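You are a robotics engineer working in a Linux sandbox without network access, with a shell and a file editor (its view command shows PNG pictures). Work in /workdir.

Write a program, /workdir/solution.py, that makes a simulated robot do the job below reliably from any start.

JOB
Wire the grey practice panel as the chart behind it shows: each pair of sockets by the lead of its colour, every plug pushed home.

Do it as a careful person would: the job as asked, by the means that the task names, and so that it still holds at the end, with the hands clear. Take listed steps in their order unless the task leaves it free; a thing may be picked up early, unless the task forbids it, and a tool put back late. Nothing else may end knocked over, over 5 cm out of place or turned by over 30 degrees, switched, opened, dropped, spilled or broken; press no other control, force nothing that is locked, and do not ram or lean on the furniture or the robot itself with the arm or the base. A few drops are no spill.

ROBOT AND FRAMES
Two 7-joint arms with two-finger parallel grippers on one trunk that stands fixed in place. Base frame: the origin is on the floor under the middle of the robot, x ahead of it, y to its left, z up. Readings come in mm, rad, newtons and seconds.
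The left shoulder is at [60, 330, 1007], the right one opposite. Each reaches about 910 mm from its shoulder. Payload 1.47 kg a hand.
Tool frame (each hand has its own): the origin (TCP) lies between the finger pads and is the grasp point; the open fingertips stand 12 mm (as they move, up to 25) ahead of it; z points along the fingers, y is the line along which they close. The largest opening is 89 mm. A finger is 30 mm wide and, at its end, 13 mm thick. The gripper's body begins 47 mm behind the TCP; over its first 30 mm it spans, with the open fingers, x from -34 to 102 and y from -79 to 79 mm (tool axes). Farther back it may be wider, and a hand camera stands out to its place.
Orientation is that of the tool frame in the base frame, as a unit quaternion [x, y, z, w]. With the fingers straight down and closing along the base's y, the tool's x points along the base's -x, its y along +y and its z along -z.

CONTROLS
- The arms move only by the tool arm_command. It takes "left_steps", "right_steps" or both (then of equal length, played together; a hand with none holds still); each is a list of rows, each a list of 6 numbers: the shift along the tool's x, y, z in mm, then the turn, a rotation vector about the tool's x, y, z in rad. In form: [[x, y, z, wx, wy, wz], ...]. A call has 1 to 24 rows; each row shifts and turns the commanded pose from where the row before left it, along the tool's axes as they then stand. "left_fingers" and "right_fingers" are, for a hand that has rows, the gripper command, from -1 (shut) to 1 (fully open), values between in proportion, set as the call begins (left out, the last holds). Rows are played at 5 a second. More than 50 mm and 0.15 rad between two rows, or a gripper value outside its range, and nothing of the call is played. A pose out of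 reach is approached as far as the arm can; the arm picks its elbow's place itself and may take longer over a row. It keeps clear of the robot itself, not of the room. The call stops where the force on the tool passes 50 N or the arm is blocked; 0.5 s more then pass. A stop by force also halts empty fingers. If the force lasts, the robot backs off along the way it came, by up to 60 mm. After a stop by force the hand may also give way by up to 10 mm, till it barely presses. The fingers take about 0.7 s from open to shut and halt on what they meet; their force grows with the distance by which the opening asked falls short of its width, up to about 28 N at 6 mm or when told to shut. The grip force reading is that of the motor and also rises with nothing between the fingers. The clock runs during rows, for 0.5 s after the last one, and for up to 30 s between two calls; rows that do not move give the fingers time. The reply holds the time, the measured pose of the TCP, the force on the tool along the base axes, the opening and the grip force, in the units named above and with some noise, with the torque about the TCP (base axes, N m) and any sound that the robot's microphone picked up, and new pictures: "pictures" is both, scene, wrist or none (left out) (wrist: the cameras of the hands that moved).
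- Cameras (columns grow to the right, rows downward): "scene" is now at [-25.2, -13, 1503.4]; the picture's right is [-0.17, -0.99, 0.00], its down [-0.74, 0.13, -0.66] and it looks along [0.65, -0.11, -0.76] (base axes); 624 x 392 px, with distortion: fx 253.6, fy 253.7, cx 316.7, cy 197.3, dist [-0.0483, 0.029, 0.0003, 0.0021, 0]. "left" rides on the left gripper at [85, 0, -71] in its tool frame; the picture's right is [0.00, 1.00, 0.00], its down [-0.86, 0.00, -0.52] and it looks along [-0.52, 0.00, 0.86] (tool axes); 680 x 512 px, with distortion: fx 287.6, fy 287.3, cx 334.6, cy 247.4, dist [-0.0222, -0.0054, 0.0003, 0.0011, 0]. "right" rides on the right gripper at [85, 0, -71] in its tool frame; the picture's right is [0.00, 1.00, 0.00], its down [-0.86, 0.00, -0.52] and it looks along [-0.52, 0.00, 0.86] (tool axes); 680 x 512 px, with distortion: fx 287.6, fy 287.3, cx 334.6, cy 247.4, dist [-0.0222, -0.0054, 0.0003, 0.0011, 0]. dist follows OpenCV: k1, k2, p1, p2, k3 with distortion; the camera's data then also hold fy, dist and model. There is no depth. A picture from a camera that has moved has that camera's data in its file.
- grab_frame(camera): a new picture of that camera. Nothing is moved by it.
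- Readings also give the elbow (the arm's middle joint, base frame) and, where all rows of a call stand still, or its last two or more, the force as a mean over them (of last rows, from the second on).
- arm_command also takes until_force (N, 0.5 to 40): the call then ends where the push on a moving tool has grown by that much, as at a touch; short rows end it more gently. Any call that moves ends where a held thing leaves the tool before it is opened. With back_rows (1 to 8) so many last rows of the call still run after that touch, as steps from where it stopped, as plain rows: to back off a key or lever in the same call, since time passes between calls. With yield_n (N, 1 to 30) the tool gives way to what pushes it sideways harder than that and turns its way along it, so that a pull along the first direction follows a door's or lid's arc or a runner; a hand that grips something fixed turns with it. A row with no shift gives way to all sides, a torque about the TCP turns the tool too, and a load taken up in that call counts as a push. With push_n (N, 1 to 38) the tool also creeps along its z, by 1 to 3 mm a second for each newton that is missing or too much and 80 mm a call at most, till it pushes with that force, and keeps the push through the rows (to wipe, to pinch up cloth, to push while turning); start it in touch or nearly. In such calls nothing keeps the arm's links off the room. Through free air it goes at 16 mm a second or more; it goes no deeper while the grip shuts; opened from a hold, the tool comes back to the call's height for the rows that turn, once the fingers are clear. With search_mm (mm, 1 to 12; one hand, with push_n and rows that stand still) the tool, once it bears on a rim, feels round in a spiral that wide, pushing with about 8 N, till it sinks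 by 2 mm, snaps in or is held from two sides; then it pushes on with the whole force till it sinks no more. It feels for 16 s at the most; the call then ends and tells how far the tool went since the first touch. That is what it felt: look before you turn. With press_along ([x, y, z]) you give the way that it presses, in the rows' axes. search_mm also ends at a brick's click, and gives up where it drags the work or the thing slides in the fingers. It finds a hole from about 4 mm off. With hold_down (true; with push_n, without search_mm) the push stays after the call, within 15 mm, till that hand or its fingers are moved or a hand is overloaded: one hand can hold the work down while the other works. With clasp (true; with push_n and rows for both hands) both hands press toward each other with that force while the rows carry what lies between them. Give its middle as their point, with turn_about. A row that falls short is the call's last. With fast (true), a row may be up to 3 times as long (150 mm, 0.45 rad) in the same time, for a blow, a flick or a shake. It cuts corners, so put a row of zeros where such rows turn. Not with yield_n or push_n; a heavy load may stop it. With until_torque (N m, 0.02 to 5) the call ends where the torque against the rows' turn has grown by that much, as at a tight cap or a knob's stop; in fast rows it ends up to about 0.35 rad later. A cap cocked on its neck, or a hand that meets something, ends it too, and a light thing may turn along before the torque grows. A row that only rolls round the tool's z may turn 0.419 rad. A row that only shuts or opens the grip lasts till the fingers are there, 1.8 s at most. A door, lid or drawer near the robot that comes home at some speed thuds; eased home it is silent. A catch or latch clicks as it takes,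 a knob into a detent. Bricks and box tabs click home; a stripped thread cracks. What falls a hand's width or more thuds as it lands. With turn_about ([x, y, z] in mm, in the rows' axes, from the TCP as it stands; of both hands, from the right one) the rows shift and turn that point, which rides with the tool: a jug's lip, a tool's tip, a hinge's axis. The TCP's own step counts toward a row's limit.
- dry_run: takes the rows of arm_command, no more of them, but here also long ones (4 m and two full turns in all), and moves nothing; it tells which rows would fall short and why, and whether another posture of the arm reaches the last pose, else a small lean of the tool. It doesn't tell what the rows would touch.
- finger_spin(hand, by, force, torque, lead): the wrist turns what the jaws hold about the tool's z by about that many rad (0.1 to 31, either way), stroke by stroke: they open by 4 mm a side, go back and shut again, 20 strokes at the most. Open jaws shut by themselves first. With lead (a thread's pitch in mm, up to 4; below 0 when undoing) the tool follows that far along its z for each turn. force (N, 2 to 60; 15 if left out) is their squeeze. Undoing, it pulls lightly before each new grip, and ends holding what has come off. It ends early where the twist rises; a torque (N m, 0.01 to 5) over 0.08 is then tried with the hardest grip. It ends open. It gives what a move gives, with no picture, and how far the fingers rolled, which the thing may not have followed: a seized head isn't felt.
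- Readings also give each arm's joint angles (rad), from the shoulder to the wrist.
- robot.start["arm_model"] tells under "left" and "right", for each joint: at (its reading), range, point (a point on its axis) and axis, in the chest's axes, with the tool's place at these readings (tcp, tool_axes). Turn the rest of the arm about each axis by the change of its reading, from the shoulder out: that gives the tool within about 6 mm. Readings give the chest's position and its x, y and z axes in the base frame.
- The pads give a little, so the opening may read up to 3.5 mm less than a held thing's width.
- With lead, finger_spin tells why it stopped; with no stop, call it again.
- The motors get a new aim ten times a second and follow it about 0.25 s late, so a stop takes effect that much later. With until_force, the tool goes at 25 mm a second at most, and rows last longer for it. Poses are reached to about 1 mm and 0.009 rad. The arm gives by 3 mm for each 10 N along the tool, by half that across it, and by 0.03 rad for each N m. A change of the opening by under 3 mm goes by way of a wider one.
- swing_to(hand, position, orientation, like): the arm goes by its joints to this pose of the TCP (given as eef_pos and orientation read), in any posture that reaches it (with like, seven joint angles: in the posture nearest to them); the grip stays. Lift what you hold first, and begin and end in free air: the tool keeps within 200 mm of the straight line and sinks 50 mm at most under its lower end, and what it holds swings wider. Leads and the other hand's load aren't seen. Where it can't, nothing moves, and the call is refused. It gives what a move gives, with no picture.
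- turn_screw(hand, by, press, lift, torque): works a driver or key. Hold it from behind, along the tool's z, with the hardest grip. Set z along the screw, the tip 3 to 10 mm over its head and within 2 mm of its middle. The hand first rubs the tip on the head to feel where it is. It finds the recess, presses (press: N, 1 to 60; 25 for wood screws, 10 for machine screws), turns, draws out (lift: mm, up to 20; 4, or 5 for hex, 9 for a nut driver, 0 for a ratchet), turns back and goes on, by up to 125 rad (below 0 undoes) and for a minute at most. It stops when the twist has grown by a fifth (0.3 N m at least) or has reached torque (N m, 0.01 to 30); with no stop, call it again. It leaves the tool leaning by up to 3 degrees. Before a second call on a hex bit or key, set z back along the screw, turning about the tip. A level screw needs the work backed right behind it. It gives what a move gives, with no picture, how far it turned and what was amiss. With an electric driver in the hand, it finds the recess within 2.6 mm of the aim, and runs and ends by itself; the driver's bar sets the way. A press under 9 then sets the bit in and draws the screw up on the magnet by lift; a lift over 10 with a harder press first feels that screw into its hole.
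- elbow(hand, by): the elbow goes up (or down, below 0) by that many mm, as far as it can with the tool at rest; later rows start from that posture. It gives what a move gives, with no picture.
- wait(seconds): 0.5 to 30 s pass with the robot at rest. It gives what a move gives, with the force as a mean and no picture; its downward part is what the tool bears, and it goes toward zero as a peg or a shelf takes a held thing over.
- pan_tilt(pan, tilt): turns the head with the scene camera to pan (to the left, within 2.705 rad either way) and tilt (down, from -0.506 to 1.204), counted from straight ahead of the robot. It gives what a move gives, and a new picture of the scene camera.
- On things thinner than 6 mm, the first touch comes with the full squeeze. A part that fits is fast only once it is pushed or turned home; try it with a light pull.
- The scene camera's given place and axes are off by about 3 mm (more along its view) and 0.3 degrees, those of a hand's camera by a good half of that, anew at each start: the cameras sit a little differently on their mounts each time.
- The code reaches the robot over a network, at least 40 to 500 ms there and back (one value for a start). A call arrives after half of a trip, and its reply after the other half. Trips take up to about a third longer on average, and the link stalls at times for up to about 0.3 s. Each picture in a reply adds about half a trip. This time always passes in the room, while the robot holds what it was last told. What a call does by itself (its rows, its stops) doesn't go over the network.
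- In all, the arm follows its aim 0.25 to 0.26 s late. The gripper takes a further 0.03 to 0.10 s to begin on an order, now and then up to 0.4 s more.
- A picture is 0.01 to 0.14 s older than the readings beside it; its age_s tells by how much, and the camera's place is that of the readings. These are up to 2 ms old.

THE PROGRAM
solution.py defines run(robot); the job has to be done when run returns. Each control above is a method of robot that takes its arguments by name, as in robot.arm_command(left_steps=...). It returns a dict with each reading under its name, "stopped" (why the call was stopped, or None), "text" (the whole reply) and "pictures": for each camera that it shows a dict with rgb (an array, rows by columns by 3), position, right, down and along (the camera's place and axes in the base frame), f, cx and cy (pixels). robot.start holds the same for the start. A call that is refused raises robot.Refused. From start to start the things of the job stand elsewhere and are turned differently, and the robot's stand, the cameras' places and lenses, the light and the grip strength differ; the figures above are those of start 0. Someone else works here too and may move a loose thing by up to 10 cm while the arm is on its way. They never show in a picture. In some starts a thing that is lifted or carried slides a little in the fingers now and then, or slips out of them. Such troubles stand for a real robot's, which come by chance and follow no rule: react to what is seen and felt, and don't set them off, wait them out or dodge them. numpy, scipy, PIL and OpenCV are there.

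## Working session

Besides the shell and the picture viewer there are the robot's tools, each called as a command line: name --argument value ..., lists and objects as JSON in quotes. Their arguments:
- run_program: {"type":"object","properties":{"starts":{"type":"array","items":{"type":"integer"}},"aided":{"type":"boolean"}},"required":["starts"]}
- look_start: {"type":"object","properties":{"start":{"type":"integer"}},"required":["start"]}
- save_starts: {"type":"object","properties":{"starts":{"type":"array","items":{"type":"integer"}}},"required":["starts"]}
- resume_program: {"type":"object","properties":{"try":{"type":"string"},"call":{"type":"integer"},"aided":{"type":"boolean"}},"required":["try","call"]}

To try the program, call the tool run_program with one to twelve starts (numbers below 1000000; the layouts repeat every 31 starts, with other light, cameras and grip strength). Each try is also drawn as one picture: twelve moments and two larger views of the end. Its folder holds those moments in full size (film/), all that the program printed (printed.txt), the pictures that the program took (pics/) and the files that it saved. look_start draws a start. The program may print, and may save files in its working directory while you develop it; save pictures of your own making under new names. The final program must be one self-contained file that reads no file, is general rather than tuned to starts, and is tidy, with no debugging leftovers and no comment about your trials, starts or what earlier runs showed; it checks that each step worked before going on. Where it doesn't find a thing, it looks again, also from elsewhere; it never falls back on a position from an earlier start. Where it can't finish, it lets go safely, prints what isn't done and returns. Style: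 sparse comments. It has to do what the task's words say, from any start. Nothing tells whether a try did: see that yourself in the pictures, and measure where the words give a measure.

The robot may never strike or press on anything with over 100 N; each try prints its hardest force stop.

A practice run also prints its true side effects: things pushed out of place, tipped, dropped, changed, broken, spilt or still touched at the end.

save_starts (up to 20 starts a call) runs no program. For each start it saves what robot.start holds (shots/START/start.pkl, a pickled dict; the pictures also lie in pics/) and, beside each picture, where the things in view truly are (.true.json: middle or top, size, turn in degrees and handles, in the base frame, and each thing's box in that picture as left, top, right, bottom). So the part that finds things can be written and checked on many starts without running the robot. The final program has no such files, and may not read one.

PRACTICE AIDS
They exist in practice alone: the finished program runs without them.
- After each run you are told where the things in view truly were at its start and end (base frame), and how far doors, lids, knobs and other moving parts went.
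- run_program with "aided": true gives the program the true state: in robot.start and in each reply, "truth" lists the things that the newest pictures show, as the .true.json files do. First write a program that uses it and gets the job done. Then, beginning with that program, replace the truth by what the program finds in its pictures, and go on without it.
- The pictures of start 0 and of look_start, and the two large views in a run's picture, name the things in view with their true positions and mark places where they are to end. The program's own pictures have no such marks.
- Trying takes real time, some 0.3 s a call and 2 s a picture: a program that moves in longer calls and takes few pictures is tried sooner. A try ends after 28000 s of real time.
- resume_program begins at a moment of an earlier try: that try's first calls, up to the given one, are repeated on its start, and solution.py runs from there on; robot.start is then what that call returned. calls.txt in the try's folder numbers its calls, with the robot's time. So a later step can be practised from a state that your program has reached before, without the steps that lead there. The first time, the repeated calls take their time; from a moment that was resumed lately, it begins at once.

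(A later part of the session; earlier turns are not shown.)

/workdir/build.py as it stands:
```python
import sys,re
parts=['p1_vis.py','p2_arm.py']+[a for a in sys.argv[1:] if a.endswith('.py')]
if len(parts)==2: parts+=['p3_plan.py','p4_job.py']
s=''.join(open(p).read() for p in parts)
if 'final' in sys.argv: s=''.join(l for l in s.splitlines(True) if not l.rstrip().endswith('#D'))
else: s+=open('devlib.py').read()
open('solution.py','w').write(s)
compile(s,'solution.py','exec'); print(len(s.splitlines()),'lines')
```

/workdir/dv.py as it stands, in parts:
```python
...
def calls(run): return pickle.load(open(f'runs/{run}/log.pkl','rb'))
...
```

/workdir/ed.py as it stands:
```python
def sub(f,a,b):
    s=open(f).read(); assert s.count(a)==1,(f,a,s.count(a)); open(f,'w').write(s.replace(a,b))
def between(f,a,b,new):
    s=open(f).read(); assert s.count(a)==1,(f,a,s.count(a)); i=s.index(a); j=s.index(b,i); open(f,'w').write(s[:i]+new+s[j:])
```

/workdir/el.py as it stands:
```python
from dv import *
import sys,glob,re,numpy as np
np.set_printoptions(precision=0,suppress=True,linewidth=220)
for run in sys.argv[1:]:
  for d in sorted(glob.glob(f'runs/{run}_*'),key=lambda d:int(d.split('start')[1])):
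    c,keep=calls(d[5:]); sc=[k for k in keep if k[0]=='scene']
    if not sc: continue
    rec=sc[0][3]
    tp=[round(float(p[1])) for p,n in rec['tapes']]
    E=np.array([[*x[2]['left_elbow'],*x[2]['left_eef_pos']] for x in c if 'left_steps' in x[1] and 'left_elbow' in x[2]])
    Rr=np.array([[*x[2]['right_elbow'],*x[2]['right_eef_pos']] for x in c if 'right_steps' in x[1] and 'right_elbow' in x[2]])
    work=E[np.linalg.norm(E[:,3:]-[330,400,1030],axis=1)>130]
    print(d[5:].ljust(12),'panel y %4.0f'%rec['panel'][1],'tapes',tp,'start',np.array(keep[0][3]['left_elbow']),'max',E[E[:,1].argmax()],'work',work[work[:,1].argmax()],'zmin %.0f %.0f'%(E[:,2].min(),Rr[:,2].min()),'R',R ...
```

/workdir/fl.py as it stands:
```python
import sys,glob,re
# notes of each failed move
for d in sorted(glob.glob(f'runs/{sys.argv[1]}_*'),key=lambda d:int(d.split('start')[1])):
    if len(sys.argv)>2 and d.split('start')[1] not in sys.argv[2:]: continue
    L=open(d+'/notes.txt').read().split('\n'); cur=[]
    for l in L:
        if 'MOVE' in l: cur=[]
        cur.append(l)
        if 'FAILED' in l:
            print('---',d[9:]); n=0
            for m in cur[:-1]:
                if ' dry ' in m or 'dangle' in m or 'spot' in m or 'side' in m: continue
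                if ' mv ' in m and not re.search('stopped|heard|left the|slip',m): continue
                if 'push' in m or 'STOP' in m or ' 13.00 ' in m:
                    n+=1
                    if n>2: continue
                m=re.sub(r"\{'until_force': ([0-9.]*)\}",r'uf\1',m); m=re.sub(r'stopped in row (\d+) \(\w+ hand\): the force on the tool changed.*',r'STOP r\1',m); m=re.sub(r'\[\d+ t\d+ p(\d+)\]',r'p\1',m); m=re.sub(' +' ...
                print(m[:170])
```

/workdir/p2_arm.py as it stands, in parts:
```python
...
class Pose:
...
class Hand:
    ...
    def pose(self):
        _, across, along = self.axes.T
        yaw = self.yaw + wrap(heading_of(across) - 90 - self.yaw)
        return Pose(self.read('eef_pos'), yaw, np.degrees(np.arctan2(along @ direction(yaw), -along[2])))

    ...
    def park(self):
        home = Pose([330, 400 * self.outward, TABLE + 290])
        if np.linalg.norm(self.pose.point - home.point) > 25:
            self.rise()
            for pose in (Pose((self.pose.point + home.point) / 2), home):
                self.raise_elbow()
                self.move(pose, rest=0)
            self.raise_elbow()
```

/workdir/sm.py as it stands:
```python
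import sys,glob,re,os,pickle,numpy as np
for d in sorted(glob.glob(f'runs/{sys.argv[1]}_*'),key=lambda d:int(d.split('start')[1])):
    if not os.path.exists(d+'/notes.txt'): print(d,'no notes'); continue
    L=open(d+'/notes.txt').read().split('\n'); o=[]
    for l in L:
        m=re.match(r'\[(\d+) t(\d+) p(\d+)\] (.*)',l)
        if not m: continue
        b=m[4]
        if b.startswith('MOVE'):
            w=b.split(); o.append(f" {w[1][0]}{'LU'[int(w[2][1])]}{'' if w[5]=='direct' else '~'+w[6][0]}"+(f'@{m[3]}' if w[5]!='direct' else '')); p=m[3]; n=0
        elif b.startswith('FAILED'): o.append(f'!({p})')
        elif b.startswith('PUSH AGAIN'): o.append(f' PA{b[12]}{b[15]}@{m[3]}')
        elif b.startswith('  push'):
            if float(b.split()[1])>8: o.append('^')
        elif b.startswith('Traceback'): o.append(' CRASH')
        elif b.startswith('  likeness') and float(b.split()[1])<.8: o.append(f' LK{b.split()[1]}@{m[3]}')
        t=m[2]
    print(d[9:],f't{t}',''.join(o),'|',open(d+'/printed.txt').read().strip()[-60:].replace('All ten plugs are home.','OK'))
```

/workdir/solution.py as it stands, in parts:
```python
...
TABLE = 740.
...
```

```bash
cd /workdir && grep -h -e elbow -e blocked -e leant runs/015_*/notes.txt | cut -c1-200; python3 el.py 015; python3 - <<'EOF'
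from dv import *
c,keep=calls('015_start0')
for x in c:
    if x[0]=='elbow': print(x[1],[l for l in x[2]['text'].split('\n') if not l.startswith(('right','chest','head'))]); break
EOF
```

```text
[3 t5 p0]   elbow left 453.80 1232.60 [-92.3, 415.6, 1246.8] [0.386, -0.789, -0.443, 2.442, -0.312, 1.445, -3.039]
[16 t25 p5]   elbow right -469.60 1271.20 [41.2, -359.5, 1301.3] [0.463, -0.276, -0.297, 2.262, -0.091, 1.143, -2.925]
[18 t28 p5]   elbow right -434.50 1238.60 [-94.8, -415.6, 1246.6] [0.36, -0.792, -0.443, 2.454, -0.312, 1.438, -3.058]
[31 t49 p10]   elbow left 527.10 1189.70 [-93.1, 414.7, 1247.2] [0.367, -0.784, -0.44, 2.436, -0.311, 1.447, -3.058]
[32 t50 p10]   elbow right -415.60 1246.60 [-94.8, -415.6, 1246.6] [0.361, -0.792, -0.443, 2.454, -0.312, 1.438, -3.056]
[41 t63 p13]   elbow right -454.70 1232.00 [-93.3, -413.0, 1249.8] [0.361, -0.785, -0.435, 2.44, -0.307, 1.443, -3.061]
[42 t64 p13]   elbow left 414.80 1248.50 [-90.3, 414.8, 1248.5] [0.37, -0.784, -0.443, 2.436, -0.312, 1.447, -3.058]
[57 t88 p19]   elbow left 427.00 1239.80 [-92.4, 413.7, 1247.0] [0.37, -0.792, -0.44, 2.438, -0.311, 1.45, -3.056]
[58 t89 p19]   elbow right -413.00 1246.50 [-93.1, -413.0, 1246.5] [0.363, -0.785, -0.436, 2.44, -0.309, 1.445, -3.06]
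[66 t102 p22]   elbow right -549.10 1205.50 [39.3, -354.9, 1304.4] [-2.768, 0.262, 2.808, 2.217, -0.086, 1.178, -3.06]
[68 t105 p22]   elbow right -488.60 1213.00 [-98.9, -414.5, 1246.9] [-2.782, 0.792, 2.7, 2.449, -0.311, 1.436, -3.058]
[2 t2 p0]   elbow left 409.00 1277.20 [-39.8, 408.0, 1276.3] [0.578, -0.614, -0.218, 2.269, -0.126, 1.477, -2.731]
[4 t5 p0]   elbow left 469.60 1224.20 [-91.0, 420.1, 1246.3] [0.398, -0.791, -0.463, 2.438, -0.325, 1.447, -3.037]
[17 t25 p5]   elbow right -433.40 1290.50 [48.1, -373.3, 1303.2] [0.719, -0.281, -0.452, 2.246, -0.131, 1.155, -2.81]
[19 t28 p5]   elbow right -463.10 1226.90 [-90.3, -411.4, 1249.1] [0.353, -0.785, -0.428, 2.443, -0.3, 1.443, -3.058]
[49 t74 p19]   elbow left 457.00 1276.90 [67.1, 402.2, 1292.8] [1.122, -0.335, -0.81, 2.187, -0.262, 1.206, -2.705]
[51 t77 p19]   elbow left 498.40 1205.50 [-95.2, 431.9, 1239.6] [0.445, -0.822, -0.485, 2.442, -0.353, 1.466, -3.004]
[52 t78 p19]   elbow right -410.60 1247.80 [-95.1, -410.6, 1247.8] [0.354, -0.787, -0.429, 2.443, -0.302, 1.443, -3.056]
[61 t91 p22]   elbow right -453.30 1230.90 [-93.5, -419.3, 1246.7] [0.387, -0.791, -0.456, 2.442, -0.318, 1.445, -3.044]
[1 t2 p0]   elbow left 518.80 1234.80 [-15.7, 395.2, 1288.9] [0.557, -0.517, -0.253, 1.977, -0.126, 1.667, -2.817]
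[3 t4 p0]   elbow left 415.90 1266.90 [-60.7, 415.9, 1266.9] [0.501, -0.689, -0.346, 2.241, -0.218, 1.56, -2.909]
[5 t6 p0]   elbow left 483.50 1215.20 [-93.9, 430.8, 1240.1] [0.445, -0.82, -0.487, 2.449, -0.353, 1.459, -3.002]
[19 t28 p5]   elbow right -469.30 1222.90 [-93.4, -429.6, 1239.2] [0.449, -0.817, -0.483, 2.436, -0.353, 1.468, -3.0]
[48 t74 p19]   elbow left 407.90 1212.80 [235.9, 359.8, 1247.0] [2.779, -0.499, -2.388, 1.506, -0.279, 1.431, -2.73]
[50 t78 p19]   elbow left 520.30 1230.80 [51.1, 403.2, 1296.5] [0.916, -0.346, -0.749, 2.211, -0.255, 1.204, -2.85]
[52 t82 p19]   elbow left 473.60 1222.10 [-93.3, 411.9, 1251.9] [0.361, -0.785, -0.435, 2.442, -0.302, 1.443, -3.061]
[53 t82 p19]   elbow right -428.20 1238.20 [-94.4, -428.2, 1238.2] [0.449, -0.819, -0.485, 2.436, -0.354, 1.468, -3.0]
[62 t97 p22]   elbow right -442.20 1234.60 [-93.4, -412.9, 1249.6] [0.363, -0.775, -0.436, 2.431, -0.302, 1.447, -3.061]
015_start0   panel y -151 tapes [-400, 159] start [  68.  323. 1304.] max [ -65.  527. 1190.  331.  402. 1030.] work [  80.  392. 1300.  429.  148. 1065.] zmin 1106 1206 R -549.0
015_start12  panel y  -81 tapes [-400, 155] start [  37.  352. 1304.] max [ -78.  498. 1206.  329.  399. 1031.] work [  67.  495. 1252.  412.  182.  960.] zmin 1118 1227 R -463.0
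015_start14  panel y   35 tapes [-199, 352] start [  77.  519. 1235.] max [   4.  544. 1209.  420.  306.  962.] work [   4.  544. 1209.  420.  306.  962.] zmin 1199 1221 R -469.0
{'hand': 'left', 'by': 77.40000000000009} ['time_s: 5.0', 'left_eef_pos: [331.9, 396.4, 1030.2]', 'left_orientation: [0.0, 1.0, 0.0, 0.0]', 'left_ft_force: [0.1, -0.2, 0.4]', 'left_ft_torque: [-0.02, 0.0, 0.01]', 'left_grip_width: 88.8', 'left_grip_force: 0.0', 'left_joint angles: [0.386, -0.789, -0.443, 2.442, -0.312, 1.445, -3.039]', 'left_elbow: [-92.3, 415.6, 1246.8]', 'left hand out of reach, approached as far as the arm can: row 1']
```

```bash
cd /workdir && python3 - <<'EOF'
from ed import *
sub('p2_arm.py','home = Pose([330, 400 * self.outward, TABLE + 290])','home = Pose([330, 380 * self.outward, TABLE + 290], 35 * self.outward)')
sub('p2_arm.py','Pose((self.pose.point + home.point) / 2)','Pose((self.pose.point + home.point) / 2, home.yaw)')
EOF
python3 build.py; python3 -m pyflakes solution.py 2>&1 | head
```

```text
1572 lines
python3.13: No module named pyflakes
```

run_program --starts '[31,33,34,35,37,43,45,46,49,60,41,50]' --aided true

```text
start 31: the program ran to its end; ended at 3400 s after 1658 calls; force stops 0; side effects: none; picture: runs/016_start31/film.png
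truly, at the start (base frame, mm): blue lead middle [466.0, 16.0, 744.0]; blue plug middle [545.0, 76.0, 746.0], turned -64.0 degrees; blue plug middle [562.0, 45.0, 747.0], turned -62.0 degrees; red lead middle [470.0, -9.0, 744.0]; red plug middle [567.0, -32.0, 746.0], turned -112.0 degrees; red plug middle [555.0, -63.0, 746.0], turned -112.0 degrees; yellow lead middle [459.0, -153.0, 743.0]; yellow plug middle [551.0, -116.0, 746.0], turned -78.0 degrees; yellow plug middle [559.0, -150.0, 746.0], turned -78.0 degrees; orange lead middle [462.0, -224.0, 743.0]; orange plug middle [556.0, -189.0, 746.0], turned -80.0 degrees; orange plug middle [562.0, -224.0, 746.0], turned -80.0 degrees; green lead middle [455.0, -329.0, 743.0]; green plug middle [552.0, -305.0, 746.0], turned -87.0 degrees; green plug middle [554.0, -340.0, 746.0], turned -87.0 degrees; track bed middle [478.0, -555.0, 779.0], turned -90.0 degrees
truly, at the end (base frame, mm): blue lead middle [416.0, 112.0, 745.0]; blue plug middle [503.0, 79.0, 746.0], turned -120.0 degrees; blue plug middle [506.0, 62.0, 746.0], turned -121.0 degrees; red lead middle [398.0, 89.0, 747.0]; red plug middle [426.0, -4.0, 747.0], turned -132.0 degrees; red plug middle [490.0, 76.0, 758.0], turned -89.0 degrees; yellow lead middle [594.0, -197.0, 781.0]; yellow plug middle [626.0, -87.0, 770.0], turned -90.0 degrees; yellow plug middle [692.0, -284.0, 836.0], turned -90.0 degrees; orange lead middle [592.0, -109.0, 784.0]; orange plug middle [691.0, -20.0, 836.0], turned -90.0 degrees; orange plug middle [627.0, -218.0, 770.0], turned -90.0 degrees; green lead middle [522.0, -91.0, 752.0]; green plug middle [627.0, -152.0, 770.0], turned -90.0 degrees; green plug middle [456.0, -168.0, 747.0], turned 177.0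 degrees; camera foot middle [468.0, 385.0, 773.0], turned -90.0 degrees
Stopped: too many tries. Not done: red in lower socket 1, red in upper socket 3, green in upper socket 2, blue in lower socket 5, blue in upper socket 4.

start 33: the program ran to its end; ended at 911 s after 370 calls; force stops 0; side effects: none; picture: runs/016_start33/film.png
truly, at the start (base frame, mm): blue lead middle [381.0, 198.0, 744.0]; blue plug middle [480.0, 214.0, 746.0], turned -91.0 degrees; blue plug middle [480.0, 178.0, 746.0], turned -88.0 degrees; red lead middle [459.0, 222.0, 743.0]; red plug middle [561.0, 231.0, 746.0], turned -92.0 degrees; red plug middle [555.0, 196.0, 746.0], turned -94.0 degrees; yellow lead middle [398.0, 49.0, 743.0]; yellow plug middle [498.0, 54.0, 746.0], turned -97.0 degrees; yellow plug middle [493.0, 19.0, 746.0], turned -97.0 degrees; orange lead middle [394.0, -84.0, 743.0]; orange plug middle [483.0, -38.0, 746.0], turned -73.0 degrees; orange plug middle [493.0, -72.0, 746.0], turned -73.0 degrees; green lead middle [404.0, -179.0, 743.0]; green plug middle [495.0, -137.0, 746.0], turned -76.0 degrees; green plug middle [503.0, -171.0, 746.0], turned -76.0 degrees; practice panel middle [637.0, -11.0, 807.0], turned -89.0 degrees
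truly, at the end (base frame, mm): blue lead middle [513.0, -86.0, 782.0]; blue plug middle [626.0, -77.0, 836.0], turned -89.0 degrees; blue plug middle [563.0, -145.0, 770.0], turned -89.0 degrees; red lead middle [511.0, 33.0, 780.0]; red plug middle [557.0, 119.0, 770.0], turned -88.0 degrees; red plug middle [625.0, -11.0, 836.0], turned -89.0 degrees; yellow lead middle [524.0, -56.0, 789.0]; yellow plug middle [558.0, 53.0, 770.0], turned -88.0 degrees; yellow plug middle [628.0, -143.0, 836.0], turned -89.0 degrees; orange lead middle [529.0, 31.0, 782.0]; orange plug middle [561.0, -79.0, 770.0], turned -89.0 degrees; orange plug middle [621.0, 120.0, 836.0], turned 91.0 degrees; green lead middle [508.0, 47.0, 805.0]; green plug middle [560.0, -13.0, 770.0], turned -89.0 degrees; green plug middle [623.0, 55.0, 836.0], turned 91.0 degrees; brass spacer middle [378.0, 365.0, 749.0], turned -90.0 degrees
All ten plugs are home.

start 34: the program ran to its end; ended at 1435 s after 579 calls; force stops 0; side effects: none; picture: runs/016_start34/film.png
truly, at the start (base frame, mm): blue lead middle [439.0, 113.0, 743.0]; blue plug middle [533.0, 80.0, 746.0], turned -120.0 degrees; blue plug middle [516.0, 49.0, 746.0], turned -120.0 degrees; red lead middle [388.0, -37.0, 743.0]; red plug middle [489.0, -32.0, 746.0], turned -97.0 degrees; red plug middle [484.0, -66.0, 746.0], turned -97.0 degrees; yellow lead middle [374.0, -152.0, 744.0]; yellow plug middle [470.0, -110.0, 746.0], turned -77.0 degrees; yellow plug middle [468.0, -145.0, 746.0], turned -70.0 degrees; orange lead middle [379.0, -201.0, 744.0]; orange plug middle [473.0, -190.0, 746.0], turned -94.0 degrees; orange plug middle [482.0, -215.0, 746.0], turned -90.0 degrees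; green lead middle [349.0, -308.0, 743.0]; green plug middle [440.0, -266.0, 746.0], turned -75.0 degrees; green plug middle [449.0, -300.0, 746.0], turned -75.0 degrees; brass spacer middle [378.0, 215.0, 749.0], turned -90.0 degrees
truly, at the end (base frame, mm): blue lead middle [539.0, -228.0, 788.0]; blue plug middle [578.0, -294.0, 770.0], turned -91.0 degrees; blue plug middle [644.0, -228.0, 836.0], turned 89.0 degrees; red lead middle [562.0, -121.0, 790.0]; red plug middle [644.0, -162.0, 836.0], turned 89.0 degrees; red plug middle [580.0, -30.0, 770.0], turned -90.0 degrees; yellow lead middle [580.0, -195.0, 784.0]; yellow plug middle [580.0, -96.0, 770.0], turned -90.0 degrees; yellow plug middle [643.0, -294.0, 836.0], turned 89.0 degrees; orange lead middle [544.0, -115.0, 784.0]; orange plug middle [645.0, -30.0, 836.0], turned -90.0 degrees; orange plug middle [576.0, -227.0, 770.0], turned -91.0 degrees; green lead middle [541.0, -131.0, 794.0]; green plug middle [645.0, -96.0, 836.0], turned -91.0 degrees; green plug middle [576.0, -162.0, 770.0], turned -90.0 degrees; camera foot middle [418.0, 385.0, 773.0], turned -90.0 degrees
Stopped: no way to take the remaining plugs was found. Not done: orange in lower socket 4, green in lower socket 3.

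start 35: the program ran to its end; ended at 917 s after 377 calls; force stops 0; side effects: none; picture: runs/016_start35/film.png
truly, at the start (base frame, mm): blue lead middle [532.0, 273.0, 743.0]; blue plug middle [630.0, 291.0, 746.0], turned -89.0 degrees; blue plug middle [630.0, 256.0, 746.0], turned -89.0 degrees; red lead middle [431.0, 94.0, 743.0]; red plug middle [523.0, 133.0, 746.0], turned -72.0 degrees; red plug middle [529.0, 110.0, 746.0], turned -73.0 degrees; yellow lead middle [431.0, 34.0, 743.0]; yellow plug middle [527.0, 34.0, 746.0], turned -105.0 degrees; yellow plug middle [530.0, 4.0, 746.0], turned -99.0 degrees; orange lead middle [440.0, -68.0, 744.0]; orange plug middle [535.0, -34.0, 746.0], turned -81.0 degrees; orange plug middle [538.0, -68.0, 746.0], turned -80.0 degrees; green lead middle [452.0, -115.0, 744.0]; green plug middle [545.0, -120.0, 746.0], turned -107.0 degrees; green plug middle [549.0, -158.0, 746.0], turned -108.0 degrees
truly, at the end (base frame, mm): blue lead middle [575.0, -93.0, 791.0]; blue plug middle [676.0, -52.0, 836.0], turned -86.0 degrees; blue plug middle [617.0, -123.0, 770.0], turned -85.0 degrees; red lead middle [564.0, 52.0, 781.0]; red plug middle [670.0, 14.0, 836.0], turned 95.0 degrees; red plug middle [595.0, 140.0, 770.0], turned -85.0 degrees; yellow lead middle [598.0, -28.0, 784.0]; yellow plug middle [681.0, -118.0, 836.0], turned -85.0 degrees; yellow plug middle [600.0, 74.0, 770.0], turned -85.0 degrees; orange lead middle [569.0, 48.0, 791.0]; orange plug middle [611.0, -57.0, 770.0], turned -86.0 degrees; orange plug middle [659.0, 145.0, 836.0], turned 95.0 degrees; green lead middle [549.0, 63.0, 809.0]; green plug middle [606.0, 8.0, 770.0], turned -85.0 degrees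; green plug middle [665.0, 80.0, 836.0], turned 95.0 degrees; brass spacer middle [428.0, 365.0, 749.0], turned -90.0 degrees
All ten plugs are home.

start 37: the program ran to its end; ended at 861 s after 329 calls; force stops 0; side effects: none; picture: runs/016_start37/film.png
truly, at the start (base frame, mm): blue lead middle [389.0, 241.0, 743.0]; blue plug middle [478.0, 287.0, 746.0], turned -72.0 degrees; blue plug middle [488.0, 254.0, 746.0], turned -72.0 degrees; red lead middle [411.0, 168.0, 743.0]; red plug middle [507.0, 198.0, 746.0], turned -83.0 degrees; red plug middle [511.0, 163.0, 746.0], turned -83.0 degrees; yellow lead middle [396.0, 36.0, 744.0]; yellow plug middle [479.0, 91.0, 746.0], turned -66.0 degrees; yellow plug middle [493.0, 59.0, 746.0], turned -68.0 degrees; orange lead middle [399.0, 0.0, 744.0]; orange plug middle [500.0, 3.0, 746.0], turned -98.0 degrees; orange plug middle [494.0, -31.0, 746.0], turned -97.0 degrees; green lead middle [405.0, -148.0, 743.0]; green plug middle [490.0, -96.0, 746.0], turned -69.0 degrees; green plug middle [503.0, -128.0, 746.0], turned -69.0 degrees; brass spacer middle [378.0, 415.0, 749.0], turned -90.0 degrees
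truly, at the end (base frame, mm): blue lead middle [503.0, -4.0, 807.0]; blue plug middle [558.0, -61.0, 770.0], turned -87.0 degrees; blue plug middle [619.0, 8.0, 836.0], turned 93.0 degrees; red lead middle [509.0, 121.0, 776.0]; red plug middle [545.0, 203.0, 770.0], turned -87.0 degrees; red plug middle [616.0, 74.0, 836.0], turned -87.0 degrees; yellow lead middle [522.0, 25.0, 781.0]; yellow plug middle [548.0, 137.0, 770.0], turned -87.0 degrees; yellow plug middle [623.0, -58.0, 836.0], turned -87.0 degrees; orange lead middle [514.0, 115.0, 785.0]; orange plug middle [610.0, 206.0, 836.0], turned -87.0 degrees; orange plug middle [555.0, 5.0, 770.0], turned -88.0 degrees; green lead middle [498.0, 128.0, 786.0]; green plug middle [613.0, 140.0, 836.0], turned -87.0 degrees; green plug middle [551.0, 71.0, 770.0], turned -87.0 degrees; brass spacer middle [378.0, 415.0, 749.0], turned -90.0 degrees
All ten plugs are home.

start 43: the program ran to its end; ended at 907 s after 368 calls; force stops 0; side effects: none; picture: runs/016_start43/film.png
truly, at the start (base frame, mm): blue lead middle [440.0, 26.0, 743.0]; blue plug middle [536.0, 53.0, 746.0], turned -84.0 degrees; blue plug middle [539.0, 18.0, 746.0], turned -84.0 degrees; red lead middle [420.0, -75.0, 743.0]; red plug middle [508.0, -27.0, 746.0], turned -71.0 degrees; red plug middle [519.0, -60.0, 746.0], turned -71.0 degrees; yellow lead middle [475.0, -132.0, 743.0]; yellow plug middle [575.0, -120.0, 746.0], turned -93.0 degrees; yellow plug middle [573.0, -155.0, 746.0], turned -93.0 degrees; orange lead middle [545.0, -282.0, 743.0]; orange plug middle [632.0, -292.0, 746.0], turned -87.0 degrees; orange plug middle [634.0, -327.0, 746.0], turned -87.0 degrees; green lead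 middle [455.0, -335.0, 743.0]; green plug middle [550.0, -302.0, 746.0], turned -81.0 degrees; green plug middle [555.0, -337.0, 746.0], turned -81.0 degrees; brass spacer middle [428.0, 215.0, 749.0], turned -90.0 degrees
truly, at the end (base frame, mm): blue lead middle [608.0, -148.0, 778.0]; blue plug middle [622.0, -214.0, 770.0], turned -89.0 degrees; blue plug middle [686.0, -147.0, 836.0], turned 91.0 degrees; red lead middle [589.0, -49.0, 778.0]; red plug middle [617.0, 50.0, 770.0], turned -89.0 degrees; red plug middle [684.0, -81.0, 836.0], turned -89.0 degrees; yellow lead middle [593.0, -127.0, 779.0]; yellow plug middle [686.0, -213.0, 836.0], turned 91.0 degrees; yellow plug middle [618.0, -16.0, 770.0], turned -89.0 degrees; orange lead middle [586.0, -34.0, 784.0]; orange plug middle [682.0, 51.0, 836.0], turned -89.0 degrees; orange plug middle [621.0, -148.0, 770.0], turned -89.0 degrees; green lead middle [570.0, -23.0, 783.0]; green plug middle [683.0, -15.0, 836.0], turned -89.0 degrees; green plug middle [619.0, -82.0, 770.0], turned -89.0 degrees; camera foot middle [468.0, 385.0, 773.0], turned -90.0 degrees
All ten plugs are home.

start 45: the program ran to its end; ended at 1052 s after 546 calls; force stops 0; side effects: none; picture: runs/016_start45/film.png
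truly, at the start (base frame, mm): blue lead middle [504.0, 306.0, 743.0]; blue plug middle [604.0, 310.0, 746.0], turned -98.0 degrees; blue plug middle [599.0, 275.0, 746.0], turned -98.0 degrees; red lead middle [467.0, 149.0, 743.0]; red plug middle [556.0, 194.0, 746.0], turned -73.0 degrees; red plug middle [567.0, 161.0, 746.0], turned -73.0 degrees; yellow lead middle [448.0, 87.0, 744.0]; yellow plug middle [548.0, 104.0, 747.0], turned -87.0 degrees; yellow plug middle [544.0, 72.0, 747.0], turned -87.0 degrees; orange lead middle [413.0, 56.0, 743.0]; orange plug middle [510.0, 31.0, 747.0], turned -112.0 degrees; orange plug middle [495.0, -1.0, 746.0], turned -117.0 degrees; green lead middle [485.0, -150.0, 743.0]; green plug middle [575.0, -108.0, 746.0], turned -75.0 degrees; green plug middle [584.0, -142.0, 746.0], turned -75.0 degrees; track bed middle [478.0, -355.0, 779.0], turned -90.0 degrees
truly, at the end (base frame, mm): blue lead middle [577.0, -59.0, 794.0]; blue plug middle [685.0, -33.0, 836.0], turned -91.0 degrees; blue plug middle [619.0, -98.0, 770.0], turned -90.0 degrees; red lead middle [606.0, 74.0, 780.0]; red plug middle [686.0, 33.0, 836.0], turned 89.0 degrees; red plug middle [622.0, 166.0, 770.0], turned -90.0 degrees; yellow lead middle [586.0, -8.0, 785.0]; yellow plug middle [621.0, 100.0, 770.0], turned -90.0 degrees; yellow plug middle [684.0, -99.0, 836.0], turned -91.0 degrees; orange lead middle [592.0, 79.0, 781.0]; orange plug middle [620.0, -32.0, 770.0], turned -91.0 degrees; orange plug middle [687.0, 165.0, 836.0], turned 90.0 degrees; green lead middle [573.0, 85.0, 784.0]; green plug middle [621.0, 34.0, 770.0], turned -91.0 degrees; green plug middle [686.0, 99.0, 836.0], turned -91.0 degrees; brass spacer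 middle [428.0, 415.0, 749.0], turned -90.0 degrees
All ten plugs are home.

start 46: the program ran to its end; ended at 858 s after 345 calls; force stops 0; side effects: none; picture: runs/016_start46/film.png
truly, at the start (base frame, mm): blue lead middle [399.0, 219.0, 743.0]; blue plug middle [498.0, 209.0, 746.0], turned -106.0 degrees; blue plug middle [489.0, 175.0, 746.0], turned -106.0 degrees; red lead middle [448.0, 107.0, 743.0]; red plug middle [547.0, 126.0, 746.0], turned -87.0 degrees; red plug middle [547.0, 90.0, 746.0], turned -92.0 degrees; yellow lead middle [421.0, 69.0, 744.0]; yellow plug middle [513.0, 33.0, 746.0], turned -118.0 degrees; yellow plug middle [501.0, 11.0, 746.0], turned -116.0 degrees; orange lead middle [425.0, -42.0, 743.0]; orange plug middle [525.0, -40.0, 746.0], turned -99.0 degrees; orange plug middle [519.0, -74.0, 746.0], turned -99.0 degrees; green lead middle [558.0, -168.0, 743.0]; green plug middle [648.0, -213.0, 746.0], turned -126.0 degrees; green plug middle [627.0, -241.0, 746.0], turned -126.0 degrees; brass spacer middle [428.0, 365.0, 749.0], turned -90.0 degrees
truly, at the end (base frame, mm): blue lead middle [568.0, -18.0, 796.0]; blue plug middle [614.0, -83.0, 770.0], turned -86.0 degrees; blue plug middle [674.0, -13.0, 836.0], turned 95.0 degrees; red lead middle [559.0, 95.0, 775.0]; red plug middle [593.0, 180.0, 770.0], turned -85.0 degrees; red plug middle [668.0, 53.0, 836.0], turned -86.0 degrees; yellow lead middle [582.0, 2.0, 777.0]; yellow plug middle [598.0, 114.0, 770.0], turned -85.0 degrees; yellow plug middle [679.0, -78.0, 836.0], turned -86.0 degrees; orange lead middle [568.0, 90.0, 781.0]; orange plug middle [658.0, 185.0, 836.0], turned -85.0 degrees; orange plug middle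 [609.0, -18.0, 770.0], turned -86.0 degrees; green lead middle [553.0, 94.0, 780.0]; green plug middle [604.0, 48.0, 770.0], turned -86.0 degrees; green plug middle [663.0, 119.0, 836.0], turned -85.0 degrees; brass spacer middle [428.0, 365.0, 749.0], turned -90.0 degrees
All ten plugs are home.

start 49: the program ran to its end; ended at 833 s after 360 calls; force stops 0; side effects: none; picture: runs/016_start49/film.png
truly, at the start (base frame, mm): blue lead middle [447.0, 214.0, 743.0]; blue plug middle [547.0, 213.0, 746.0], turned -100.0 degrees; blue plug middle [541.0, 179.0, 746.0], turned -100.0 degrees; red lead middle [445.0, 66.0, 743.0]; red plug middle [525.0, 127.0, 746.0], turned -62.0 degrees; red plug middle [541.0, 96.0, 746.0], turned -62.0 degrees; yellow lead middle [440.0, -10.0, 744.0]; yellow plug middle [533.0, 35.0, 746.0], turned -69.0 degrees; yellow plug middle [535.0, 4.0, 746.0], turned -72.0 degrees; orange lead middle [467.0, -51.0, 743.0]; orange plug middle [566.0, -44.0, 746.0], turned -92.0 degrees; orange plug middle [563.0, -74.0, 746.0], turned -97.0 degrees; green lead middle [610.0, -251.0, 743.0]; green plug middle [687.0, -196.0, 746.0], turned -53.0 degrees; green plug middle [708.0, -224.0, 746.0], turned -53.0 degrees; brass spacer middle [428.0, 365.0, 749.0], turned -90.0 degrees
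truly, at the end (base frame, mm): blue lead middle [562.0, -9.0, 782.0]; blue plug middle [675.0, -8.0, 836.0], turned -93.0 degrees; blue plug middle [607.0, -71.0, 770.0], turned -93.0 degrees; red lead middle [595.0, 112.0, 784.0]; red plug middle [619.0, 193.0, 770.0], turned -93.0 degrees; red plug middle [678.0, 58.0, 836.0], turned -93.0 degrees; yellow lead middle [584.0, 18.0, 781.0]; yellow plug middle [672.0, -74.0, 836.0], turned 87.0 degrees; yellow plug middle [616.0, 127.0, 770.0], turned -92.0 degrees; orange lead middle [586.0, 107.0, 784.0]; orange plug middle [610.0, -5.0, 770.0], turned -93.0 degrees; orange plug middle [684.0, 190.0, 836.0], turned 87.0 degrees; green lead middle [574.0, 121.0, 776.0]; green plug middle [613.0, 61.0, 770.0], turned -92.0 degrees; green plug middle [681.0, 124.0, 836.0], turned -93.0 degrees; brass spacer middle [428.0, 365.0, 749.0], turned -90.0 degrees
All ten plugs are home.

start 60: the program ran to its end; ended at 977 s after 428 calls; force stops 0; side effects: none; picture: runs/016_start60/film.png
truly, at the start (base frame, mm): blue lead middle [444.0, 114.0, 743.0]; blue plug middle [541.0, 138.0, 746.0], turned -87.0 degrees; blue plug middle [543.0, 103.0, 746.0], turned -87.0 degrees; red lead middle [410.0, 12.0, 743.0]; red plug middle [512.0, 39.0, 746.0], turned -77.0 degrees; red plug middle [503.0, 15.0, 746.0], turned -74.0 degrees; yellow lead middle [426.0, -77.0, 747.0]; yellow plug middle [521.0, -47.0, 746.0], turned 111.0 degrees; yellow plug middle [521.0, -84.0, 747.0], turned 83.0 degrees; orange lead middle [456.0, -145.0, 743.0]; orange plug middle [554.0, -125.0, 746.0], turned -89.0 degrees; orange plug middle [555.0, -160.0, 746.0], turned -89.0 degrees; green lead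 middle [496.0, -281.0, 743.0]; green plug middle [594.0, -266.0, 746.0], turned -92.0 degrees; green plug middle [593.0, -301.0, 746.0], turned -92.0 degrees; track bed middle [478.0, -505.0, 779.0], turned -90.0 degrees
truly, at the end (base frame, mm): blue lead middle [575.0, -80.0, 792.0]; blue plug middle [608.0, -148.0, 770.0], turned -89.0 degrees; blue plug middle [672.0, -81.0, 836.0], turned 91.0 degrees; red lead middle [581.0, 19.0, 781.0]; red plug middle [671.0, -15.0, 836.0], turned 91.0 degrees; red plug middle [604.0, 116.0, 770.0], turned -89.0 degrees; yellow lead middle [595.0, -60.0, 778.0]; yellow plug middle [673.0, -147.0, 836.0], turned 116.0 degrees; yellow plug middle [605.0, 49.0, 770.0], turned 92.0 degrees; orange lead middle [573.0, 28.0, 789.0]; orange plug middle [607.0, -82.0, 770.0], turned -90.0 degrees; orange plug middle [669.0, 117.0, 836.0], turned 91.0 degrees; green lead middle [559.0, 39.0, 813.0]; green plug middle [606.0, -16.0, 770.0], turned -89.0 degrees; green plug middle [670.0, 51.0, 836.0], turned 91.0 degrees; brass spacer middle [428.0, 320.0, 749.0], turned -90.0 degrees
All ten plugs are home.

start 41: the program ran to its end; ended at 923 s after 399 calls; force stops 0; side effects: none; picture: runs/016_start41/film.png
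truly, at the start (base frame, mm): blue lead middle [599.0, 239.0, 743.0]; blue plug middle [699.0, 246.0, 746.0], turned -96.0 degrees; blue plug middle [695.0, 212.0, 746.0], turned -96.0 degrees; red lead middle [424.0, 48.0, 743.0]; red plug middle [518.0, 82.0, 746.0], turned -80.0 degrees; red plug middle [524.0, 48.0, 746.0], turned -80.0 degrees; yellow lead middle [464.0, -22.0, 743.0]; yellow plug middle [562.0, -2.0, 746.0], turned -89.0 degrees; yellow plug middle [563.0, -37.0, 746.0], turned -89.0 degrees; orange lead middle [416.0, -68.0, 743.0]; orange plug middle [515.0, -75.0, 746.0], turned -105.0 degrees; orange plug middle [507.0, -109.0, 746.0], turned -105.0 degrees; green lead middle [395.0, -197.0, 743.0]; green plug middle [487.0, -158.0, 746.0], turned -77.0 degrees; green plug middle [494.0, -192.0, 746.0], turned -77.0 degrees; brass spacer middle [428.0, 315.0, 749.0], turned -90.0 degrees
truly, at the end (base frame, mm): blue lead middle [560.0, -78.0, 787.0]; blue plug middle [601.0, -143.0, 770.0], turned -90.0 degrees; blue plug middle [666.0, -76.0, 836.0], turned 90.0 degrees; red lead middle [559.0, 41.0, 776.0]; red plug middle [600.0, 121.0, 770.0], turned -90.0 degrees; red plug middle [665.0, -10.0, 836.0], turned -90.0 degrees; yellow lead middle [570.0, -55.0, 780.0]; yellow plug middle [600.0, 55.0, 770.0], turned -90.0 degrees; yellow plug middle [666.0, -142.0, 836.0], turned -90.0 degrees; orange lead middle [563.0, 35.0, 788.0]; orange plug middle [665.0, 122.0, 836.0], turned -90.0 degrees; orange plug middle [601.0, -76.0, 770.0], turned -90.0 degrees; green lead middle [549.0, 46.0, 812.0]; green plug middle [600.0, -11.0, 770.0], turned -90.0 degrees; green plug middle [665.0, 56.0, 836.0], turned 90.0 degrees; brass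 spacer middle [428.0, 370.0, 749.0], turned -90.0 degrees
All ten plugs are home.

start 50: the program ran to its end; ended at 1093 s after 510 calls; force stops 0; side effects: none; picture: runs/016_start50/film.png
truly, at the start (base frame, mm): blue lead middle [428.0, 220.0, 746.0]; blue plug middle [521.0, 251.0, 747.0], turned 110.0 degrees; blue plug middle [522.0, 209.0, 746.0], turned 78.0 degrees; red lead middle [482.0, 130.0, 743.0]; red plug middle [578.0, 157.0, 746.0], turned -84.0 degrees; red plug middle [583.0, 122.0, 746.0], turned -86.0 degrees; yellow lead middle [478.0, 70.0, 743.0]; yellow plug middle [578.0, 63.0, 746.0], turned -104.0 degrees; yellow plug middle [569.0, 29.0, 746.0], turned -104.0 degrees; orange lead middle [567.0, -141.0, 743.0]; orange plug middle [667.0, -142.0, 746.0], turned -101.0 degrees; orange plug middle [660.0, -177.0, 746.0], turned -101.0 degrees; green lead middle [480.0, -42.0, 743.0]; green plug middle [580.0, -54.0, 746.0], turned -107.0 degrees; green plug middle [569.0, -87.0, 746.0], turned -107.0 degrees; brass spacer middle [428.0, 365.0, 749.0], turned -90.0 degrees
truly, at the end (base frame, mm): blue lead middle [589.0, -30.0, 785.0]; blue plug middle [625.0, -59.0, 770.0], turned 91.0 degrees; blue plug middle [688.0, 9.0, 836.0], turned 91.0 degrees; red lead middle [604.0, 124.0, 779.0]; red plug middle [687.0, 74.0, 836.0], turned 91.0 degrees; red plug middle [620.0, 205.0, 770.0], turned -89.0 degrees; yellow lead middle [605.0, 25.0, 773.0]; yellow plug middle [621.0, 139.0, 770.0], turned -89.0 degrees; yellow plug middle [690.0, -57.0, 836.0], turned -89.0 degrees; orange lead middle [604.0, 94.0, 816.0]; orange plug middle [684.0, 206.0, 836.0], turned 92.0 degrees; orange plug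 middle [623.0, 7.0, 770.0], turned -89.0 degrees; green lead middle [576.0, 131.0, 807.0]; green plug middle [622.0, 73.0, 770.0], turned -89.0 degrees; green plug middle [686.0, 141.0, 836.0], turned 89.0 degrees; brass spacer middle [428.0, 365.0, 749.0], turned -90.0 degrees
All ten plugs are home.
```

```bash
cd /workdir; python3 sm.py 016; grep -c -e blocked -e leant runs/016_*/notes.txt | grep -v ':0'; python3 el.py 016 | cut -c1-150; python3 fl.py 016 34 45 50 60 33 35 41 43 46 49 37
```

```text
start31 t3400  yL yU~c@18 yU~c@22 yU~p@26 yU rL~p@35 rL~p@39 rL~p@43 rL~p@47 rL~p@51 oL oU~p@60 oU gL LK0.77@74 gU~c@74!(74) gU~c@78!(78) gU~c@85!(85) LK0.77@89 LK0.77@92 rL~p@98!(98) gU~c@102!(102) gU~c@106 gU~c@110 gU~c@114 gU~c@118 gU~c@122 gU~c@126 gU~c@130 gU~c@134 gU~c@138 gU~c@142 gU~c@146 gU~c@150 gU~c@154 gU~c@158 gU~c@162 gU~c@166 gU~c@170 gU~c@174 gU~c@178 gU~c@182 gU~c@186 gU~c@190 gU~c@194 gU~c@198 gU~c@202 gU~c@206 gU~c@210 gU~c@214 gU~c@218 gU~c@222 gU~c@226 gU~c@230 gU~c@234 gU~c@238 gU~c@242 gU~c@246 gU~c@250 CRASH | er socket 2, blue in lower socket 5, blue in upper socket 4.
start33 t911  oL oU yL yU gL gU^ bL^^^ bU rL rU | OK
start34 t1435  yL yU rL rU oL PA03@41 PA03@44 PA03@47 oU gL PA02@63 PA02@66 PA02@69 gU^^ bL bU PA04@101 CRASH | Not done: orange in lower socket 4, green in lower socket 3.
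start35 t917  yL yU rL rU oL oU gL gU bL^^^ bU | OK
start37 t861  yL yU rL rU oL oU gL gU bL bU | OK
start41 t923  yL yU rL rU oL oU gL~p@43 gL gU bL^^ bU | OK
start43 t907  bL bU rL rU yL yU oL oU gL^^^^ gU | OK
start45 t1052  oL oU yL yU rL rU gL gU bL~c@64!(64) bL^^^!(77) bL bU | OK
start46 t857  yL yU rL rU oL oU bL bU gL gU | OK
start49 t832  rL rU yL yU oL oU bL bU gL^^^^ gU | OK
start50 t1093  yL yU~p@18!(18) yU rL!(27) rL!(31) rL!(35) rL!(39) rL~c@43 rL rU gL gU bL bU oL PA14@83 oU | OK
start60 t977  rL!(13) rL rU yL yU oL oU bL bU gL~p@57 gL PA14@66 gU | OK
runs/016_start31/notes.txt:11
runs/016_start43/notes.txt:1
016_start31  panel y -152 tapes [-400, 155] start [  57.  338. 1303.] max [ -43.  554. 1176.  330.  379. 1031.] work [ 282.  505. 1100.  452.  146.  9
016_start33  panel y  -14 tapes [-251, 304] start [  22.  452. 1277.] max [ -33.  422. 1276.  349.  159.  961.] work [ -33.  422. 1276.  349.  159.  9
016_start34  panel y -162 tapes [-400, 159] start [  61.  322. 1304.] max [ -86.  462. 1231.  327.  377. 1031.] work [ -39.  376. 1285.  356.  223. 10
016_start35  panel y   10 tapes [-249, 306] start [  38.  417. 1291.] max [ -91.  437. 1242.  331.  379. 1031.] work [ -23.  416. 1280.  388.  200.  9
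016_start37  panel y   72 tapes [-199, 355] start [  60.  470. 1269.] max [ -69.  430. 1254.  340.  201.  961.] work [ -69.  430. 1254.  340.  201.  9
016_start41  panel y   -9 tapes [-299, 256] start [  32.  360. 1299.] max [-100.  414. 1242.  326.  382. 1029.] work [ -46.  397. 1276.  351.  253. 10
016_start43  panel y  -81 tapes [-403, 151] start [  67.  322. 1301.] max [ -46.  541. 1184.  332.  373. 1027.] work [ 126.  407. 1287.  456.  139.  9
016_start45  panel y   33 tapes [-201, 354] start [  20.  418. 1288.] max [ -53.  535. 1189.  330.  380. 1032.] work [ 153.  532. 1206.  501.  299.  8
016_start46  panel y   50 tapes [-249, 305] start [  21.  395. 1295.] max [ 139.  532. 1212.  427.  229.  889.] work [ 139.  532. 1212.  427.  229.  8
016_start49  panel y   61 tapes [-250, 305] start [  82.  480. 1262.] max [ -82.  475. 1224.  330.  379. 1033.] work [  44.  440. 1284.  417.  170.  9
016_start50  panel y   73 tapes [-249, 306] start [  57.  491. 1257.] max [  29.  519. 1236.  417.  248.  960.] work [  29.  519. 1236.  417.  248.  9
016_start60  panel y  -15 tapes [-349, 206] start [  49.  337. 1305.] max [ -62.  535. 1187.  325.  383. 1030.] work [  64.  485. 1262.  400.  169.  9
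--- start45
p64 MOVE blue (0, 4) left shift cable 1.51 [-132.9 250.5 1.5] yaw -4 []
p65 closer [-6.5 0.5 0. ] turn -1.35 pitch 0.00 cost 0.21 0.24 entry [0. 0. 0.] exit [0. 0. 1.] z 765.30 None
p65 width 1.20
--- start45
p77 MOVE blue (0, 4) left direct plug 0.18 [-45.1 241.9 6.5] yaw -5 [(-135, 268), (-126, 83), (-137, -105)]
p78 closer [0.8 0.9 0. ] turn -0.79 pitch 0.00 cost 0.00 0.00 entry [0. 0. 0.] exit [0. 0. 1.] z 766.00 0.90
p78 width 12.60
p79 hold [ 1.4 -1.1 0. ] rims 14 [0. 0. 0.]
p79 mv l [ 622.5 -100.1 792. ] -0 err [-29.3 0.3 -0.1] -0.4 F [-0.5 -0.8 -0.2] w 12.60 13.00 STOP r10
p79 push 15.25 [ 7.7 0.1 -0.1]
p80 hold [ 1.6 -1.3 0. ] rims 13 [0. 0. 0.]
p81 hold [ 1.6 -1.1 0. ] rims 13 [0. 0. 0.]
p82 hold None rims 18 [1.4 0.8 0. ]
--- start50
p18 MOVE yellow (1, 4) left shift plug 2.06 [-196.2 -85.9 40.8] yaw 24 []
p19 closer [ 0. -0.1 -0.2] turn 0.79 pitch -25.00 cost 0.00 0.00 entry [0. 0. 0.] exit [0. 0. 1.] z 798.31 0.70
p19 width 0.10
--- start50
p27 MOVE red (0, 0) left direct plug 0.06 [-65. 83.6 6.5] yaw 6 [(-157, 72), (-127, -82), (-137, 105)]
p28 closer [0.3 0.5 0. ] turn -0.12 pitch 0.00 cost 0.00 0.00 entry [0. 0. 0.] exit [0. 0. 1.] z 766.00 0.70
p28 mv l [570.3 154.5 783. ] 6 err [ 1.7 -0.3 8.1] 0.1 F [-1.2 -0.4 2.8] w 20.30 uf4.0 STOP r3
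--- start50
p31 MOVE red (0, 0) left direct plug 0.41 [-59.2 49.8 6.5] yaw 5 [(-153, 46), (-127, -82), (-137, 105)]
p32 closer [-0.2 -0.2 0. ] turn -0.38 pitch 0.00 cost 0.40 1.60 entry [0. 0. 0.] exit [0. 0. 1.] z 766.00 0.79
--- start50
p35 MOVE red (0, 0) left direct plug 0.84 [-64.1 83.5 6.5] yaw 6 [(-159, 66), (-126, -82), (-137, 105)]
p36 closer [-0.1 -0. 0. ] turn -0.04 pitch 0.00 cost 0.13 0.15 entry [-16. -0. 4.] exit [-16. -0. 5.] z 766.00 0.86
p36 mv l [569.5 155.7 766. ] 6 err [-9.7 -1.6 1.5] -0.2 F [-2. -0.3 -0.2] w 20.00 uf4.0 STOP r5
--- start50
p39 MOVE red (0, 0) left direct plug 0.87 [-59.9 49.8 6.5] yaw 5 [(-154, 48), (-126, -83), (-136, 105)]
p40 closer [0.3 0.1 0. ] turn -0.38 pitch 0.00 cost 0.16 0.71 entry [-20. 0. 4.] exit [-50. -0. 5.] z 766.00 0.75
p40 mv l [574.9 122.1 766. ] 4 err [-7.8 -1.2 3.2] -0.1 F [-1.5 -1.2 0. ] w 19.80 uf4.0 STOP r5
--- start60
p13 MOVE red (0, 0) left direct plug 0.07 [-114. 54.9 6.5] yaw 13 [(-173, 53), (-126, -53), (-137, 108)]
p14 closer [-0.1 0.1 0. ] turn -0.13 pitch 0.00 cost 0.00 0.00 entry [0. 0. 0.] exit [0. 0. 1.] z 766.00 0.92
p14 mv l [503.5 41.3 766. ] 13 err [0.1 0.3 7.7] 0.2 F [-0.2 0.3 0.2] w 19.90 uf4.0 STOP r3
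```

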